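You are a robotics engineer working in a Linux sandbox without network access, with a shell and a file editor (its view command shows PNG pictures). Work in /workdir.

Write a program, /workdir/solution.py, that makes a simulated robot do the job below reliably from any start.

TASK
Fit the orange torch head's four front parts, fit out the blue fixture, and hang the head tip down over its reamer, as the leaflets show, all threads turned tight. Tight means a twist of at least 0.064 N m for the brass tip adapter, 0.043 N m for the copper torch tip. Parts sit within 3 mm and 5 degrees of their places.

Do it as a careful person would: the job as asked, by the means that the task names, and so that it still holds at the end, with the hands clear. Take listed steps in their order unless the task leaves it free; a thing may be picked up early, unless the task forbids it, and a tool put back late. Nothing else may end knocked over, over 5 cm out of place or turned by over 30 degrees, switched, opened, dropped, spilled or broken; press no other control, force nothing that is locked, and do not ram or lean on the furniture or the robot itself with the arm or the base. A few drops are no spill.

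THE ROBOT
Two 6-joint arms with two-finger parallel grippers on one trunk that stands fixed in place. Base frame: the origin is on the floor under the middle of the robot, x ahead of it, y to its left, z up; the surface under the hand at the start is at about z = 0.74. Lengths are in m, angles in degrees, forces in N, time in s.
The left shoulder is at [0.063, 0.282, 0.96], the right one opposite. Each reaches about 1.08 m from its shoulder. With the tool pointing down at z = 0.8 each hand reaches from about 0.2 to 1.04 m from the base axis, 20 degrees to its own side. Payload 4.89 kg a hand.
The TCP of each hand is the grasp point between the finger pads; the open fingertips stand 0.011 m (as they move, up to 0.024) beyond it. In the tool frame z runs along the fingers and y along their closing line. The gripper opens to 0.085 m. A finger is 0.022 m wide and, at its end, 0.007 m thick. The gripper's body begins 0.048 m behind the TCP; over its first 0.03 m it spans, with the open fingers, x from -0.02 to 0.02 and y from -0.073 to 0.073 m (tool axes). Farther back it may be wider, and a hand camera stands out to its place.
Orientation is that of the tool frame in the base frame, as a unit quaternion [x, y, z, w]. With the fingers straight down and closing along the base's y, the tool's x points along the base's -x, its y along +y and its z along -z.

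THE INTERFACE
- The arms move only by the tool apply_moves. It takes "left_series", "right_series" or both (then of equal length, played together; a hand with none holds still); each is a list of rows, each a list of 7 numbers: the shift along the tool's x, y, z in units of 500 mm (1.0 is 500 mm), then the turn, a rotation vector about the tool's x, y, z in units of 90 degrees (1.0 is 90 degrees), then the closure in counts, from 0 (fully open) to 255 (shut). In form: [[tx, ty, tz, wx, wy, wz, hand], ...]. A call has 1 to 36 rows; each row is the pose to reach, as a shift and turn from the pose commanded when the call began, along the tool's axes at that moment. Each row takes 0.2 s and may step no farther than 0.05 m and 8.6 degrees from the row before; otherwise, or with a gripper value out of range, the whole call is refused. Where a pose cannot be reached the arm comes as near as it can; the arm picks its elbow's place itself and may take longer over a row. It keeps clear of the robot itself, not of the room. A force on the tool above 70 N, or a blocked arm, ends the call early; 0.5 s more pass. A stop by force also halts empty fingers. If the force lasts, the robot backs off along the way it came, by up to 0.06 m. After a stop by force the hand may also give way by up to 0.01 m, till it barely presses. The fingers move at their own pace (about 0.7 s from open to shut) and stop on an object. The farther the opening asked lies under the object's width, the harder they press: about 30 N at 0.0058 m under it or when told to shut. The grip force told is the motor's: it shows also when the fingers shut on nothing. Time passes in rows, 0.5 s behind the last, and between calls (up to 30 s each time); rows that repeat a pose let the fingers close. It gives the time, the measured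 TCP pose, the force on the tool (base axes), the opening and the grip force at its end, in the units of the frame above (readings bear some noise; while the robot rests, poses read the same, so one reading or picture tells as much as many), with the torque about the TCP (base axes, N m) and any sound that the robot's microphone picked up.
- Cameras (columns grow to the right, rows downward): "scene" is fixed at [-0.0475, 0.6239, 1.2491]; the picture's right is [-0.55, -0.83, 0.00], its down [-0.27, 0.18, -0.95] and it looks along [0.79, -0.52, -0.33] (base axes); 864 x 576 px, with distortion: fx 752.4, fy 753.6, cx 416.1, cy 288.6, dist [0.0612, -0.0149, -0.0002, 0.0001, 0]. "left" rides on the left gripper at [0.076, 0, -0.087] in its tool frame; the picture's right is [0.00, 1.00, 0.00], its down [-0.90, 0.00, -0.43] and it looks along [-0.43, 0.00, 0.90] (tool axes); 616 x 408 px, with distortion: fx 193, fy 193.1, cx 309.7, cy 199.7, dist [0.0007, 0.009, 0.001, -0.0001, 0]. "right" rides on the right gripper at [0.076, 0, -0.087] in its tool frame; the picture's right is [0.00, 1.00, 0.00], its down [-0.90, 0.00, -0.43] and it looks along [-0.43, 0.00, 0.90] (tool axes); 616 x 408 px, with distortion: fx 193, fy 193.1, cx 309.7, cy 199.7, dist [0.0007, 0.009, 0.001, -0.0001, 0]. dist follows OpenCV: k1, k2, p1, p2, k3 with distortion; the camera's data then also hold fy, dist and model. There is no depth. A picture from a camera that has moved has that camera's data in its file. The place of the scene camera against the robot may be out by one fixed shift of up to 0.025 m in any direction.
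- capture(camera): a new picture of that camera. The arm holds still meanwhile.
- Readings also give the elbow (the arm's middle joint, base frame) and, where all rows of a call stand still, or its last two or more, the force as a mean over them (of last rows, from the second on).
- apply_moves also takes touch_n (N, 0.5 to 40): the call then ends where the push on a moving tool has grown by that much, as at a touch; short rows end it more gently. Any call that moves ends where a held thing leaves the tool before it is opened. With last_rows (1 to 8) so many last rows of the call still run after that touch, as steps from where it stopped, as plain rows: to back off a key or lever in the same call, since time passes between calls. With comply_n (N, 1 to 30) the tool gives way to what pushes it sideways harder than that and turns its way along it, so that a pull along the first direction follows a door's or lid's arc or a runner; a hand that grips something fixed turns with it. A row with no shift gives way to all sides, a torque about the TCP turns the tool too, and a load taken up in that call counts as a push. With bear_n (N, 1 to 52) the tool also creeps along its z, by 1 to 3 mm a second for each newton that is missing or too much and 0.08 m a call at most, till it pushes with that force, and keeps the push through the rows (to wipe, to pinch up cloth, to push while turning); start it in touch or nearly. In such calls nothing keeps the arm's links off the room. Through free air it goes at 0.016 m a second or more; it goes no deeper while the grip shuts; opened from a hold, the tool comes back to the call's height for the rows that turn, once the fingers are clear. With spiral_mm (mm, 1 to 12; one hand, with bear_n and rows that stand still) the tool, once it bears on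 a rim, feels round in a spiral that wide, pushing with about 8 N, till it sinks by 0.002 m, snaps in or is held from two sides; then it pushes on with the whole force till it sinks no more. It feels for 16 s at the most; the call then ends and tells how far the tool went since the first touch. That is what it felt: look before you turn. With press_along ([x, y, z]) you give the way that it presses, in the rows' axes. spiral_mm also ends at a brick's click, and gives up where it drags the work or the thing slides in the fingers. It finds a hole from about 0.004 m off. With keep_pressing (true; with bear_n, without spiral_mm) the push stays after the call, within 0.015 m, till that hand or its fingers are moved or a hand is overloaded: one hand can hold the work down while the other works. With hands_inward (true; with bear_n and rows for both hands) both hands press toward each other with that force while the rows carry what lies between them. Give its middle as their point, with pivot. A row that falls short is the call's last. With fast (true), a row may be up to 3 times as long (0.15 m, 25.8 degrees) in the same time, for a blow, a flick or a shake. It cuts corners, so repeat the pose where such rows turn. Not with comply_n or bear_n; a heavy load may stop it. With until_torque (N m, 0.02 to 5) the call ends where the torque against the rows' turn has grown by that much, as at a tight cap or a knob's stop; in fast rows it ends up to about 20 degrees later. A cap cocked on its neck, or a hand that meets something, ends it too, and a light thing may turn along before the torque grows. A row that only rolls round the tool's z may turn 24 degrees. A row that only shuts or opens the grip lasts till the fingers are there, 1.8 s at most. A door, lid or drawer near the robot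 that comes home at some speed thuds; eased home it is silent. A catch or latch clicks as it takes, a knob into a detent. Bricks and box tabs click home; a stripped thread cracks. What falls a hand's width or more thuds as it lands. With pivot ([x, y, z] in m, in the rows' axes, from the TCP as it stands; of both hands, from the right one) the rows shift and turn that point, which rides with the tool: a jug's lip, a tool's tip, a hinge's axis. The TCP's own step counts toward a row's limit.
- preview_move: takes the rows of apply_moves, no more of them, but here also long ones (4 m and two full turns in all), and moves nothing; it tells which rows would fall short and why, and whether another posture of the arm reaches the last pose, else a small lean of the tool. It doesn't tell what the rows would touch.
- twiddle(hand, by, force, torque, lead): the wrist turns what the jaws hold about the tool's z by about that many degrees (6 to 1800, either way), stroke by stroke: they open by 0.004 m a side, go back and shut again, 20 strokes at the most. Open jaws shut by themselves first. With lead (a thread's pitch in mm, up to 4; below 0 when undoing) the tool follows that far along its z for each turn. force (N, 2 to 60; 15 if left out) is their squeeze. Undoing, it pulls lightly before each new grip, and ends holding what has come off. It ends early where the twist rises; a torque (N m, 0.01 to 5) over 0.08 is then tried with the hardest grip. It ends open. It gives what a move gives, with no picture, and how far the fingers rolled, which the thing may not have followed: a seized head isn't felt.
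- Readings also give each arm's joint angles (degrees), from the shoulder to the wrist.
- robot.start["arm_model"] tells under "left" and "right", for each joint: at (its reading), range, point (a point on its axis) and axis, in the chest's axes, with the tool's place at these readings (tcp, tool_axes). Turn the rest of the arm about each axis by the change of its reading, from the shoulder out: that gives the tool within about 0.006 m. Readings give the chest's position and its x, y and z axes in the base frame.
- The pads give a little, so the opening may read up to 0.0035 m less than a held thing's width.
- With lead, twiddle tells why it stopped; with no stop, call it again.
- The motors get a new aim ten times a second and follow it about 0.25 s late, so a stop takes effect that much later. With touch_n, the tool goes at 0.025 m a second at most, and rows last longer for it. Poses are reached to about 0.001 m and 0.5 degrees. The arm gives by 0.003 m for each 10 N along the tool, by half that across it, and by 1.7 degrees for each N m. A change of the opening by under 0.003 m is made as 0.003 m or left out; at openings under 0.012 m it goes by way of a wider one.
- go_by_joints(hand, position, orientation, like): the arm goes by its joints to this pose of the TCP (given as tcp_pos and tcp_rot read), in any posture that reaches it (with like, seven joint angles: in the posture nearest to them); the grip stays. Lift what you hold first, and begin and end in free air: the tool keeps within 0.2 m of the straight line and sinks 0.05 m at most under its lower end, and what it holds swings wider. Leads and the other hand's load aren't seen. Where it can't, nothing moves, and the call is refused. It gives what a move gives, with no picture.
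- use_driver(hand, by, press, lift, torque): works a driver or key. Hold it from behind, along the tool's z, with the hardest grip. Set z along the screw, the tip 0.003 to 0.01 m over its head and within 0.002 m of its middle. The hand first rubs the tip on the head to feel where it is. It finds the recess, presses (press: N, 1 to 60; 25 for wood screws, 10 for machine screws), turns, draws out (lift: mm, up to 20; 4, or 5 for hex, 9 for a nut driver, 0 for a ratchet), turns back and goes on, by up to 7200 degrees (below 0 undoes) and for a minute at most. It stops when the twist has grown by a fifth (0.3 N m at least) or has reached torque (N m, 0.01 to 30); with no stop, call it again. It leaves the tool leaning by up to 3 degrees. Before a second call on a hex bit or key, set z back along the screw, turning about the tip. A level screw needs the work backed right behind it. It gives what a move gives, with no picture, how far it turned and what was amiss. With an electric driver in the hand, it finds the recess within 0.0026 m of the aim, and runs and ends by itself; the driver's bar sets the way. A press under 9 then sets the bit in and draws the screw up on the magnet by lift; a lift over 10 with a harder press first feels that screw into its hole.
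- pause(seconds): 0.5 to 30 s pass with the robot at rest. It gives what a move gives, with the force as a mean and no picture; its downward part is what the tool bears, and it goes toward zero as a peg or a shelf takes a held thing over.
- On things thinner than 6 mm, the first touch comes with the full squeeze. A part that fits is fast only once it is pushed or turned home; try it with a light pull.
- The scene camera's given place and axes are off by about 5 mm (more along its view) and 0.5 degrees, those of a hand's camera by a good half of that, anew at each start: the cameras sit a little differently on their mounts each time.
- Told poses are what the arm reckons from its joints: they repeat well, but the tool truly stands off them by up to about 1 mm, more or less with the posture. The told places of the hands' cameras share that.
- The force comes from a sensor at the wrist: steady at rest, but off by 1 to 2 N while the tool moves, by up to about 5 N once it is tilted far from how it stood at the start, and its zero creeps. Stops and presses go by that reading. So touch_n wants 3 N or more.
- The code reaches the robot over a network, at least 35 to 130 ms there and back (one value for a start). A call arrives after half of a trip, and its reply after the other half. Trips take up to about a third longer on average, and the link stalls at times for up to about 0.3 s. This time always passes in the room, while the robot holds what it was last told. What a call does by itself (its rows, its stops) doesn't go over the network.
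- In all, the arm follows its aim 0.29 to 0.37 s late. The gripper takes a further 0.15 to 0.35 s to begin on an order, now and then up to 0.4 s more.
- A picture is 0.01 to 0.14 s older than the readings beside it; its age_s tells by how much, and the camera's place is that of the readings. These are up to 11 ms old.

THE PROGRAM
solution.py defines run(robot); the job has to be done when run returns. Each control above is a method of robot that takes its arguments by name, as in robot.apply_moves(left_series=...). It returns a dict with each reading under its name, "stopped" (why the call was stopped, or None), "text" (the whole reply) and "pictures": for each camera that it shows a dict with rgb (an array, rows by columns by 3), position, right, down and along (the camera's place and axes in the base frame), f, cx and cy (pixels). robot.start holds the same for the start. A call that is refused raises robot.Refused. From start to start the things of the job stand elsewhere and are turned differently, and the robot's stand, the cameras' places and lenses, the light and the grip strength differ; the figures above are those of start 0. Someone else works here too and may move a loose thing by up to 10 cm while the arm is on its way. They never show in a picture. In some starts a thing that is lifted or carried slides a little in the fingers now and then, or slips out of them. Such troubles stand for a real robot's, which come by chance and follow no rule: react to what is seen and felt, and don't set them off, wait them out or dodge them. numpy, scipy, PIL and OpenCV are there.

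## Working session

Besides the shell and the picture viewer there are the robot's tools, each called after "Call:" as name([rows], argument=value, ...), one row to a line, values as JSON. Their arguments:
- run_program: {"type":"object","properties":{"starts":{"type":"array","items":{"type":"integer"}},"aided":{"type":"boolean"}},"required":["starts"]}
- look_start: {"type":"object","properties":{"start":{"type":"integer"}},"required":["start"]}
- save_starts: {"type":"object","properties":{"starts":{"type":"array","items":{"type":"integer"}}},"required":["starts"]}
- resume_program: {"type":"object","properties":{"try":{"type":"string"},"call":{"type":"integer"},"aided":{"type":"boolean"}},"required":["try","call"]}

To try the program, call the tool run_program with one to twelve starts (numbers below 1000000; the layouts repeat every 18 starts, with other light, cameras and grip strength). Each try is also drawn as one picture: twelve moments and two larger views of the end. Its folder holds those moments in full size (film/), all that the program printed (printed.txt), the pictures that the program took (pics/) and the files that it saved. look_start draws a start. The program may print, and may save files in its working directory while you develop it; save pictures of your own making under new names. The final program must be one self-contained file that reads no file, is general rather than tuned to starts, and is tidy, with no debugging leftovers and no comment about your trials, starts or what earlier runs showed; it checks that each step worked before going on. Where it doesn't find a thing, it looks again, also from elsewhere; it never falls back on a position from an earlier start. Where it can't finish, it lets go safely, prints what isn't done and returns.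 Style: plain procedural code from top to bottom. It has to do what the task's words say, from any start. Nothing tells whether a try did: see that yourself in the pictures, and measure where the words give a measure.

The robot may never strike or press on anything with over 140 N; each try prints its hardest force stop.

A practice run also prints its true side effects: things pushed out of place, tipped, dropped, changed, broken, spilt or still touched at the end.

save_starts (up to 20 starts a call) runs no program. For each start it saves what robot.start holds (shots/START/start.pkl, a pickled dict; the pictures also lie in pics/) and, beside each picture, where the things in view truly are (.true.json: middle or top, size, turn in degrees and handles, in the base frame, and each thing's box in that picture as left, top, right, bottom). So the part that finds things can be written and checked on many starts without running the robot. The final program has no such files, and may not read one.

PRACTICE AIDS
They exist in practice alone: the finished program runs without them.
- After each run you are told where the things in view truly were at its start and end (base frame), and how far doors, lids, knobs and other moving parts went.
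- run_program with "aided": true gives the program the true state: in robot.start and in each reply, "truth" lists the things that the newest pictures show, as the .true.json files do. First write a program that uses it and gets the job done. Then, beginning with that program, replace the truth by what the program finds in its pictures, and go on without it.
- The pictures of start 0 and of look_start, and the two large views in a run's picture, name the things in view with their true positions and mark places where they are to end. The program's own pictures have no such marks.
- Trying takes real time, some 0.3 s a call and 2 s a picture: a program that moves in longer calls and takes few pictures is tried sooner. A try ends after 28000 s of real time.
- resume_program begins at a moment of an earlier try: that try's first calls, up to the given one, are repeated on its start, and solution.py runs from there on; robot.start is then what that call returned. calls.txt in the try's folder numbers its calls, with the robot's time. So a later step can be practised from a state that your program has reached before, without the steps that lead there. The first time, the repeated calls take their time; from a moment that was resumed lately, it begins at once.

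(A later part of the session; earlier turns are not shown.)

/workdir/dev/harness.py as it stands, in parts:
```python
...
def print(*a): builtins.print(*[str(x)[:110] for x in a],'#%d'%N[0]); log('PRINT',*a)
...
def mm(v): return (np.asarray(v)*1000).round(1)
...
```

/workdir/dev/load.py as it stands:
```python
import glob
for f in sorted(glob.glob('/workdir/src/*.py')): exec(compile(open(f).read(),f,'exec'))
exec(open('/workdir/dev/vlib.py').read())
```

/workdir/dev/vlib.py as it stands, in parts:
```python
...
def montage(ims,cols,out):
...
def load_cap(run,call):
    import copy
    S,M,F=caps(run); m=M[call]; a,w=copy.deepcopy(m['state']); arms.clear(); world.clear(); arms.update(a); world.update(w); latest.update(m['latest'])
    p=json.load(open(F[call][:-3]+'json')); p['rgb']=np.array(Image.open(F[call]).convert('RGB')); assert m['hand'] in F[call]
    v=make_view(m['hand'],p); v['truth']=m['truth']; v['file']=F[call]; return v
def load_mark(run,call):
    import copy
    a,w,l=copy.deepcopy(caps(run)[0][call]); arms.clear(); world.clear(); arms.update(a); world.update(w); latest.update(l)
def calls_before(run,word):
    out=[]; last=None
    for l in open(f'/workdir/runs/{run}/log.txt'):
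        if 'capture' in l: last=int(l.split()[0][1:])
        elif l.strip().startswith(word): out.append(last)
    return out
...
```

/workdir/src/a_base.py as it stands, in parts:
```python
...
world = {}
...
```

```bash
cd /workdir && python3 dev/brief.py '017*' | cut -c1-1500; grep -n "flask" runs/017_start2/log.txt | head -30
```

```text
== 017_start0: <SLOW sightings 56> insp tip | adapt#47 tw776 tw0 | diffu#72 p6 snap | tip#113 tw745 tw0 | nozzl#139 snap | reame#160 | rest#178 | spray#196 snap <spray cup: the held thing left the tool> | spray#214 | flask#220 | spatt#235 p2 | reser#254 | reser#268 | reser#285 | torch#302 inERR[-2.2, -0.3, -2.7] <All done.> <END real 2205>
== 017_start1: <SLOW sightings 58>
== 017_start12:
== 017_start13:
== 017_start14: <SLOW sightings 33> insp reame insp tip | adapt#59 stand l c7 45° inERR[-2.9, 0.7, 1.6] | adapt#72 tw765 tw1 | diffu#100 snap | tip#123 seat l c7 -0° tw765 tw1 | nozzl#146 snap | reame#168 stand l c10 -75° slid4/6° inERR[0.5, 4.0, 4.3] | reame#181 | rest#197 | spray#215 snap | flask#237 | spatt#254 slid6/-0° p2 | reser#273 | reser#289 | reser#310 | torch#328 <All done.> <END real 2301>
== 017_start15:
== 017_start2: <SLOW sightings 41> insp reame insp tip | adapt#53 tw781 tw0 | diffu#76 snap | tip#97 lay l c11 0° pre0.21[1.2, -0.0, -0.2] slid1/-90° | tip#112 stand l c8 45° pre0.16[-0.9, -1.5, -0.1] slid4/-8° inERR[3.0, -1.2, -0.0] | tip#124 tw827? tw1 | nozzl#152 snap | reame#179 lay l c19 90° | reame#191 stand r c8 -45° | reame#207 | rest#223 | spray#241 <spray cup: the held thing left the tool> | spray#249 insp spray stand r c4 -60° | spray#276 snap | flask#299 stand r c2 20° thud <flask: the held thing left the tool> | flask#307 insp flask <NOGRASP flask> <flask: no hand can take hold of it> | flask#320 insp flask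 <NOGRASP flask> <flask: no hand can take hold of it> | flask#334 insp flask <NOGRASP flask> <flask: no hand can take hold of it> | flask#348 insp flask <NOGRASP flask> <flask: no hand can take hold of it> | flask#362 insp flask <NOGRASP flask> <flask: no hand can take hold of it> | flask#376 insp flask <NOGRASP flask> <flask: no hand can take hold of it> | flask#390 insp flask <NOGRASP flask> <flask: no hand can take hold of it> | flask#404 insp flask <NOGRASP flask> <flask: no hand can take hold of it> | flask#418 insp flask <NOGRASP flask> <flask: no hand can take hold of it> <Stopped: the flask could not be fitted> <Not done: flask, spatter cup, reserve, reserve, reserve, torch> <END real 2658>
== 017_start3: insp tip | adapt#47 tw775 tw0 | diffu#74 snap | tip#94 tw789 tw1 seated0.52 | nozzl#117 slid4/-0° snap | reame#138 | rest#151 | spray#169 <spray cup: the fingers did not close on it> | spray#177 insp spray snap | flask#211 inERR[-0.7, -0.1, 3.0] p24 z3 <flask: it would not go onto its seat> inERR[-1.3, -0.7, 3.3] z-13 | flask#349 | spatt#364 stand r c4 -20° | spatt#377 p24 z8 <spatter cup: it would not go onto its seat> slid3/5° inERR[2.3, -0.7, 5.3] z-8 | spatt#508 p2 | reser#526 pre0.32[-0.3, -0.2, 0.2] | reser#544 | reser#559 | torch#577 <All done.> <END real 2716>
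== 017_start4:
== 017_start5:
== 017_start6: <SLOW sightings 20> <SLOW sightings 43>
== 017_start8:
48:  sight flask 20 0.67 [899.6 -60.1 786.1] tilt 0.0 az 149; 0.05 [635.9 -13.1 786.5] tilt 0.0 az -157
406:MARK flask 299 real 2171
407:  grasp flask stand right cost 2.1 room 0.02 [18.8  0.  65.1] lean 20.0 side 0.0
410:  pregrasp flask like 0.56 moved [ 0.8  0.2 -0. ] [900.4 -59.9 786.1] tilt 0.0 az 162 ERR [1.4 0.1 0.1] true tilt 0
416:PRINT flask: stopped in row 7 (right hand): the held thing left the tool; the commanded pose is now the measured one
418:MARK flask 307 real 2194
425:  sight flask 3 0.64 [955.4 -98.  758.6] tilt 90.0 az -18; 0.24 [1029.2 -117.4  758.9] tilt 90.0 az 168
433:  sight flask 3 0.42 [952.  -96.5 758.9] tilt 90.0 az -17; 0.33 [1029.3 -117.7  758.9] tilt 90.0 az 167
434:  inspected flask True [952.  -96.5 758.9] tilt 90.0 az -17 ERR [-3.   0.5  0.9] true tilt 91
435:  NOGRASP flask
436:PRINT flask: no hand can take hold of it
437:MARK flask 320 real 2245
445:  sight flask 3 0.70 [955.1 -97.6 758.6] tilt 90.0 az -17; 0.27 [1028.8 -121.4  758.8] tilt 90.0 az 161
453:  sight flask 3 0.68 [955.4 -97.5 758.9] tilt 90.0 az -17; 0.35 [1028.6 -120.5  758.9] tilt 90.0 az 163
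454:  inspected flask True [955.4 -97.5 758.9] tilt 90.0 az -17 ERR [ 0.4 -0.5  0.9] true tilt 91
455:  NOGRASP flask
456:PRINT flask: no hand can take hold of it
457:MARK flask 334 real 2298
465:  sight flask 3 0.72 [955.1 -97.7 758.6] tilt 90.0 az -18; 0.28 [1028.9 -121.5  758.8] tilt 90.0 az 162
473:  sight flask 3 0.68 [955.5 -97.5 758.9] tilt 90.0 az -17; 0.34 [1028.4 -121.8  759. ] tilt 90.0 az 161
474:  inspected flask True [955.5 -97.5 758.9] tilt 90.0 az -17 ERR [ 0.5 -0.5  0.9] true tilt 91
475:  NOGRASP flask
476:PRINT flask: no hand can take hold of it
477:MARK flask 348 real 2353
485:  sight flask 3 0.71 [955.4 -97.6 758.6] tilt 90.0 az -17; 0.27 [1029.1 -120.8  758.9] tilt 90.0 az 162
493:  sight flask 3 0.68 [955.5 -97.5 758.9] tilt 90.0 az -17; 0.36 [1028.6 -120.9  759. ] tilt 90.0 az 162
494:  inspected flask True [955.5 -97.5 758.9] tilt 90.0 az -17 ERR [ 0.5 -0.5  0.9] true tilt 91
495:  NOGRASP flask
496:PRINT flask: no hand can take hold of it
497:MARK flask 362 real 2405
```

```bash
cd /workdir && cat > /tmp/t.py <<'E'
exec(open('/workdir/dev/load.py').read())
ims=[]
for c in calls_before('017_start2','sight flask')[3:5]:
    for d in (-2,):
        v=load_cap('017_start2',c+d); ims.append(Image.open(v['file']).convert('RGB'))
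montage(ims,2,'/workdir/v/a.png')
load_mark('017_start2',334)
for s in world['leaflets']: print(mm(s[0][:3,3]),s[0][:3,1],s[1])
print(world['fixture'])
E
OMP_NUM_THREADS=1 python3 /tmp/t.py; sed -n 406,418p runs/017_start2/log.txt | cut -c1-200
```

```text
(1232, 408)
[988.2 220.4 871. ] [-0.0469  0.9989 -0.    ] [0.153 0.214 0.006]
[1065.1  224.   840. ] [-0.0469  0.9989 -0.    ] [0.008 0.214 0.11 ]
[1023.8 -348.5  871. ] [-0.1164  0.9932 -0.    ] [0.153 0.214 0.006]
[1100.2 -339.6  840. ] [-0.1164  0.9932 -0.    ] [0.008 0.214 0.11 ]
[[ 1.     -0.0043  0.      0.7243]
 [ 0.0043  1.      0.      0.0344]
 [-0.     -0.      1.      0.74  ]
 [ 0.      0.      0.      1.    ]]
MARK flask 299 real 2171
  grasp flask stand right cost 2.1 room 0.02 [18.8  0.  65.1] lean 20.0 side 0.0
   #300 t1112  r n11 [0.8778, -0.0804, 0.8759] F[1.1, -0.8, -0.5] w58.4 g0 
   #301 capture right
  pregrasp flask like 0.56 moved [ 0.8  0.2 -0. ] [900.4 -59.9 786.1] tilt 0.0 az 162 ERR [1.4 0.1 0.1] true tilt 0
   #302 t1115  r n3 [0.8828, -0.0753, 0.857] F[0.9, -0.3, -0.2] w58.4 g0 
   #303 t1119 {'touch_n': 6} r n14 [0.8965, -0.063, 0.807] F[1.4, 0.3, -0.6] w58.4 g0 
   #304 t1122  r n1 [0.8964, -0.063, 0.807] F[0.9, 0.2, -0.3] w37.2 g25 
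   #305 t1124  r n6 [0.8963, -0.0628, 0.8419] F[0.3, 0.4, -1.8] w37.2 g24 
   #306 t1127  r n25 [0.8969, -0.0624, 1.0697] F[1.7, 0.5, -1.3] w8.4 g2 heard: thud | stopped in row 7 (right hand): the held thing left the tool
PRINT flask: stopped in row 7 (right hand): the held thing left the tool; the commanded pose is now the measured one
   #307 t1129 pause{'seconds': 1.0} l n0 [0.3998, 0.5202, 1.1184] F[-0.7, 1.2, 0.2] w26.0 g0 
MARK flask 307 real 2194
```

View /workdir/v/a.png

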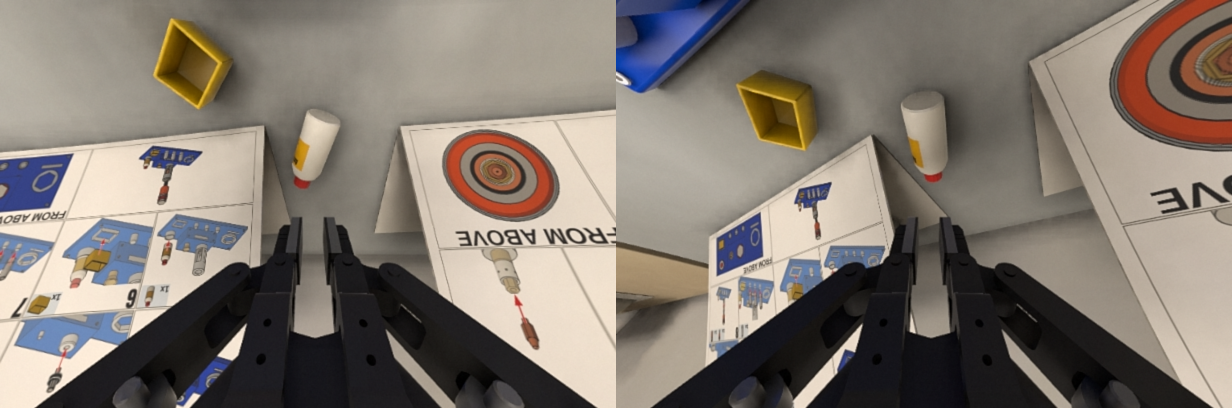

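```bash
cd /workdir && ls runs/017_start0 runs/017_start0/film; ls runs/017_start0/pics | tail -5; cat runs/017_start0/printed.txt; for f in runs/017_start0/*.json runs/017_start0/*.txt; do echo $f; wc $f; done; grep -n -B6 "left the tool" runs/01[567]*/log.txt | grep -v PRINT | cut -c1-210 | head -60
```

```text
runs/017_start0:
calls.txt
film
film.png
log.txt
pics
printed.txt
solution.py
states.pkl

runs/017_start0/film:
00_0s.png
01_33s.png
02_62s.png
03_88s.png
04_117s.png
05_191s.png
06_321s.png
07_400s.png
08_565s.png
09_705s.png
10_882s.png
11_1046s.png
358_left.png
361_left.json
361_left.png
372_left.json
372_left.png
spray cup: stopped in row 4 (left hand): the held thing left the tool; the commanded pose is now the measured  #214
All done. #329
runs/017_start0/*.json
runs/017_start0/calls.txt
 329 1316 7454 runs/017_start0/calls.txt
runs/017_start0/log.txt
  467  6079 34702 runs/017_start0/log.txt
runs/017_start0/printed.txt
  2  25 131 runs/017_start0/printed.txt
runs/015_start3/log.txt-82-   #57 capture left
runs/015_start3/log.txt-83-  pregrasp adapter like 0.61 moved [ 1.9 -0.2  0. ] [761.6 401.8 755.8] tilt 0.0 az -60 ERR [-0.4 -0.2 -0.2] true tilt 0
runs/015_start3/log.txt-84-   #58 t164  l n3 [0.7618, 0.4014, 0.8041] F[0.2, 0.0, 0.4] w32.4 g0 
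runs/015_start3/log.txt-85-   #59 t166 {'touch_n': 6} l n8 [0.7614, 0.4014, 0.7741] F[1.0, 0.2, 0.7] w32.4 g0 
runs/015_start3/log.txt-86-   #60 t167  l n1 [0.7614, 0.4014, 0.7742] F[0.7, 0.0, 0.9] w13.6 g36 
runs/015_start3/log.txt-87-   #61 t169  l n6 [0.7613, 0.4016, 0.8095] F[0.2, -0.4, -0.5] w13.6 g36 
runs/015_start3/log.txt:88:   #62 t171  l n12 [0.7632, 0.3665, 0.9228] F[0.0, -0.2, -0.1] w0.0 g26 stopped in row 5 (left hand): the held thing left the tool
--
runs/017_start0/log.txt-289-   #209 t707  l n3 [0.7992, -0.0138, 0.8901] F[0.1, 0.1, 0.1] w46.0 g0 
runs/017_start0/log.txt-290-   #210 capture left
runs/017_start0/log.txt-291-  seated spray cup share 0.75 [0.7 0.4 1.4] [799.6 -13.7 824.4] tilt 0.2 az 62 ERR [-0.4 -1.7  0.4] true tilt 0
runs/017_start0/log.txt-292-   #211 t710  l n3 [0.7993, -0.0138, 0.8781] F[-0.6, 0.1, 0.4] w24.0 g0 
runs/017_start0/log.txt-293-   #212 t716 {'touch_n': 4} l n35 [0.7995, -0.0139, 0.8602] F[0.4, 0.1, 1.4] w24.0 g0 stopped in row 27 (left hand): TOUCH
runs/017_start0/log.txt-294-   #213 t719 {'bear_n': 22} l n10 [0.7999, -0.0141, 0.8581] F[-3.6, 1.6, 21.4] w26.8 g2 heard: snap
runs/017_start0/log.txt:295:   #214 t721  l n5 [0.7994, -0.0136, 0.8824] F[0.2, 0.2, -0.3] w23.6 g0 stopped in row 4 (left hand): the held thing left the tool
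--
runs/017_start2/log.txt-331-   #243 capture right
runs/017_start2/log.txt-332-  pregrasp spray cup like 0.66 moved [ 0.6  0.1 -0. ] [ 590.7 -100.2  753.2] tilt 0.0 az 36 ERR [ 0.7 -0.2  0.2] true tilt 0
runs/017_start2/log.txt-333-   #244 t956  r n3 [0.5894, -0.0998, 0.8058] F[0.0, 0.5, 0.6] w54.0 g0 
runs/017_start2/log.txt-334-   #245 t959 {'touch_n': 6} r n8 [0.5897, -0.0995, 0.7748] F[0.3, -0.2, 0.4] w54.0 g0 
runs/017_start2/log.txt-335-   #246 t962  r n1 [0.5898, -0.0995, 0.7745] F[-0.4, 0.1, 0.8] w33.6 g25 
runs/017_start2/log.txt-336-   #247 t964  r n5 [0.5894, -0.0994, 0.8097] F[0.3, -0.6, -1.1] w33.6 g25 
runs/017_start2/log.txt:337:   #248 t966  r n13 [0.597, -0.1011, 0.9643] F[0.0, -0.5, 0.7] w0.0 g20 stopped in row 5 (right hand): the held thing left the tool
--
runs/017_start2/log.txt-409-   #301 capture right
runs/017_start2/log.txt-410-  pregrasp flask like 0.56 moved [ 0.8  0.2 -0. ] [900.4 -59.9 786.1] tilt 0.0 az 162 ERR [1.4 0.1 0.1] true tilt 0
runs/017_start2/log.txt-411-   #302 t1115  r n3 [0.8828, -0.0753, 0.857] F[0.9, -0.3, -0.2] w58.4 g0 
runs/017_start2/log.txt-412-   #303 t1119 {'touch_n': 6} r n14 [0.8965, -0.063, 0.807] F[1.4, 0.3, -0.6] w58.4 g0 
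runs/017_start2/log.txt-413-   #304 t1122  r n1 [0.8964, -0.063, 0.807] F[0.9, 0.2, -0.3] w37.2 g25 
runs/017_start2/log.txt-414-   #305 t1124  r n6 [0.8963, -0.0628, 0.8419] F[0.3, 0.4, -1.8] w37.2 g24 
runs/017_start2/log.txt:415:   #306 t1127  r n25 [0.8969, -0.0624, 1.0697] F[1.7, 0.5, -1.3] w8.4 g2 heard: thud | stopped in row 7 (right hand): the held thing left the toolwc: 'runs/017_start0/*.json': No such file or directory
```

```bash
cd /workdir && for r in 015_start0 015_start11 015_start8 017_start0 017_start14; do echo $r; grep -E "(inhand|peck|seat|seated|grasp) spatter" runs/$r/log.txt | cut -c1-190; done; sed -n '/MARK spatter cup 377/,/MARK spatter cup 508/p' runs/017_start3/log.txt | head -50 | cut -c1-170
```

```text
015_start0
015_start11
  grasp spatter cup seat right cost 2.0 room 0.02 [ 0.   0.  34.6] lean 0.0 side 0.0
  pregrasp spatter cup like 0.78 moved [ 0.8  0.  -0.2] [ 649.4 -405.1  756.6] tilt 0.0 az 172 ERR [ 1.4 -0.1 -0.4] true tilt 0
  inhand spatter cup [ 0.5  0.  35.2] lean 0.0 side 0.0 -> [-0.7 -0.2 36.4] lean 0.4 side -0.0 shares 0.70 0.79 [ 682.5 -100.8  813. ] tilt 0.4 az -18 ERR [ 1.5  0.2 -1. ] true tilt 0
  seat spatter cup [ 0.6 -0.2  0. ] share 0.79
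  peck spatter cup [-0.1  0.6  8.6]
  peck spatter cup [-0.1 -0.3  8.6]
  peck spatter cup [-1.1 -0.4  8.7]
  peck spatter cup [ 1.  -0.3 -1.5]
  seated spatter cup share 0.85 [ 1.1 -0.6 -1.4] [ 682.9 -101.8  771.6] tilt 0.1 az 14 ERR [ 0.9  0.2 -1.4] true tilt 0
015_start8
017_start0
  grasp spatter cup seat left cost 0.5 room 0.02 [ 0.   0.  34.6] lean -0.0 side -0.0
  pregrasp spatter cup like 0.73 moved [ 1.2  0.7 -0.2] [634.6 -98.9 756.7] tilt 0.0 az 68 ERR [-0.4 -1.9 -0.3] true tilt 0
  inhand spatter cup [ 0.3  0.  34.8] lean 0.5 side 0.0 -> [-0.2 -0.2 34.9] lean 0.4 side 0.0 shares 0.67 0.82 [ 731.4 -103.8  813.1] tilt 0.1 az 163 ERR [ 0.4 -0.8  0.1] true tilt 0
  seat spatter cup [ 0.7  0.1 -0. ] share 0.59
  peck spatter cup [-0.2 -0.2  9.6]
  peck spatter cup [ 0.7  0.8 -0.4]
  seated spatter cup share 0.84 [ 1.   0.3 -0.5] [ 731.5 -103.6  772.5] tilt 0.1 az -76 ERR [-0.5 -1.6 -0.5] true tilt 0
017_start14
  grasp spatter cup seat right cost 1.0 room 0.02 [ 0.   0.  34.6] lean -0.0 side 0.0
  pregrasp spatter cup like 0.76 moved [-0.7  0.5 -0.3] [ 648.9 -465.2  756.6] tilt 0.0 az -164 ERR [-1.1 -0.2 -0.4] true tilt 0
  inhand spatter cup [ 0.1  0.  34.5] lean 0.2 side -0.0 -> [-1.6  0.3 40.8] lean 0.1 side -0.0 shares 0.29 0.81 [ 734.6 -153.4  806.2] tilt 0.3 az 165 ERR [ 1.6 -0.4 -0.8] true tilt 0
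  seat spatter cup [ 0.2  0.2 -0. ] share 0.41
  peck spatter cup [-0.7  0.4  8.8]
  peck spatter cup [ 0.8  0.4 -1.2]
  seated spatter cup share 0.84 [ 0.9  0.3 -1.2] [ 732.5 -152.2  771.8] tilt 0.4 az 35 ERR [ 1.5 -0.2 -1.2] true tilt 0
MARK spatter cup 377 real 2204
  grasp spatter cup seat left cost 0.6 room 0.02 [ 0.   0.  34.6] lean 0.0 side -0.0
   #378 t1138  r n26 [0.4001, -0.5179, 1.1209] F[2.2, -0.2, 0.9] w61.6 g0 
   #379 t1144  l n22 [0.5487, 0.0275, 0.8245] F[-0.2, 0.1, 0.2] w70.8 g0 
   #380 capture left
  pregrasp spatter cup like 0.75 moved [-1.5 -0.8 -0.2] [547.4  27.4 756.8] tilt 0.0 az 131 ERR [-0.6 -1.6 -0.2] true tilt 0
   #381 t1146  l n3 [0.5477, 0.0278, 0.8044] F[0.7, -0.4, 0.1] w70.8 g0 
   #382 t1149 {'touch_n': 6} l n8 [0.5472, 0.028, 0.774] F[0.5, -0.7, 0.2] w70.8 g0 
   #383 t1151  l n1 [0.5472, 0.028, 0.7742] F[0.4, -1.0, 0.1] w50.0 g35 
   #384 t1153  l n5 [0.5476, 0.0274, 0.809] F[0.1, -0.7, -0.9] w50.0 g36 
   #385 t1159  l n24 [0.6824, -0.1521, 0.831] F[-0.4, 0.2, -0.2] w50.0 g36 
   #386 capture left
  inhand spatter cup [-0.5  0.  34.4] lean -0.4 side 0.0 -> [ 0.3  0.  34.9] lean -0.5 side -0.0 shares 0.76 0.88 [ 681.9 -152.2  813.1] tilt 0.3 az 139 ERR [-0.1 -0.2  0
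  fixture left 1 share 0.67 [722.2 135.2 740. ] yaw 0.44 
  seat spatter cup [-0.8  0.7  0. ] share 0.55
   #387 t1161  l n4 [0.6826, -0.152, 0.8055] F[0.7, 0.0, -0.2] w50.0 g36 
   #388 t1163 {'touch_n': 8} l n1 [0.6818, -0.1528, 0.8054] F[0.3, -0.6, -0.3] w50.0 g36 
   #389 t1164 {'touch_n': 8} l n1 [0.6819, -0.1527, 0.8054] F[0.3, -0.4, 0.0] w50.0 g35 
   #390 t1168 {'touch_n': 6} l n25 [0.6817, -0.1522, 0.7982] F[-0.1, -0.9, 0.7] w50.0 g35 stopped in row 16 (left hand): TOUCH
  peck spatter cup [-0.3  0.1  7.3]
   #391 t1169  l n1 [0.6823, -0.1514, 0.8009] F[-0.2, -1.0, -0.6] w50.0 g36 
   #392 t1170 {'touch_n': 8} l n1 [0.6819, -0.1529, 0.801] F[-0.1, -0.1, -0.5] w50.0 g36 
   #393 t1171 {'touch_n': 8} l n1 [0.6818, -0.1529, 0.8009] F[-0.2, -0.2, -0.5] w50.0 g36 
   #394 t1172 {'touch_n': 8} l n1 [0.6829, -0.1523, 0.801] F[0.3, -1.3, -0.8] w50.0 g35 
   #395 t1175 {'touch_n': 6} l n19 [0.6836, -0.1531, 0.7982] F[0.0, -0.6, 0.5] w50.0 g35 stopped in row 9 (left hand): TOUCH
  peck spatter cup [ 1.6 -0.8  7.3]
   #396 t1176  l n1 [0.6832, -0.1526, 0.8011] F[0.6, -0.4, -1.2] w50.0 g36 
   #397 t1177 {'touch_n': 8} l n1 [0.6829, -0.1518, 0.8011] F[0.0, -0.5, -0.3] w50.0 g36 
   #398 t1180 {'touch_n': 6} l n20 [0.6832, -0.152, 0.7982] F[0.4, -0.8, 1.1] w50.0 g35 stopped in row 9 (left hand): TOUCH
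  peck spatter cup [1.2 0.3 7.3]
   #399 t1181  l n1 [0.683, -0.152, 0.801] F[-0.1, -0.3, -0.3] w50.0 g36 
   #400 t1182 {'touch_n': 8} l n1 [0.6826, -0.1515, 0.8008] F[-0.1, -1.4, -0.6] w50.0 g35 
   #401 t1184 {'touch_n': 8} l n1 [0.6822, -0.1514, 0.8009] F[0.8, -3.4, -0.3] w50.0 g35 
   #402 t1186 {'touch_n': 6} l n19 [0.6817, -0.1514, 0.7979] F[0.3, -0.7, 0.1] w50.0 g35 stopped in row 10 (left hand): TOUCH
  peck spatter cup [-0.3  0.9  7. ]
   #403 t1188  l n1 [0.6819, -0.1515, 0.8009] F[-0.4, -1.0, -0.9] w50.0 g36 
   #404 t1189 {'touch_n': 8} l n1 [0.6818, -0.153, 0.801] F[-0.7, 0.0, -0.3] w50.0 g35 
   #405 t1190 {'touch_n': 8} l n1 [0.6818, -0.153, 0.8009] F[-0.9, -0.3, -0.3] w50.0 g35 
   #406 t1191 {'touch_n': 8} l n1 [0.6823, -0.1531, 0.801] F[-0.8, 1.9, 0.0] w50.0 g36 
   #407 t1195 {'touch_n': 6} l n19 [0.6824, -0.1527, 0.7981] F[0.3, 0.0, 1.0] w50.0 g35 stopped in row 10 (left hand): TOUCH
  peck spatter cup [ 0.4 -0.4  7.2]
   #408 t1196  l n1 [0.6828, -0.153, 0.8009] F[-0.6, 1.3, -0.9] w50.0 g36 
   #409 t1197 {'touch_n': 8} l n1 [0.6808, -0.1529, 0.8007] F[0.8, 2.0, -0.8] w50.0 g36 
   #410 t1200 {'touch_n': 6} l n19 [0.6814, -0.1527, 0.7982] F[0.1, 0.7, 0.2] w50.0 g36 stopped in row 10 (left hand): TOUCH
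  peck spatter cup [-0.7 -0.4  7.3]
   #411 t1201  l n1 [0.6811, -0.1527, 0.801] F[0.0, -0.4, -0.3] w50.0 g35 
   #412 t1202 {'touch_n': 8} l n1 [0.6812, -0.1527, 0.8011] F[0.0, -0.3, -0.3] w50.0 g36 
   #413 t1203 {'touch_n': 8} l n1 [0.6808, -0.1518, 0.8009] F[0.4, -0.5, -0.4] w50.0 g36 
   #414 t1206 {'touch_n': 6} l n19 [0.6811, -0.1521, 0.7982] F[0.6, -0.3, 0.8] w50.0 g35 stopped in row 10 (left hand): TOUCH
  peck spatter cup [-1.   0.2  7.3]
```

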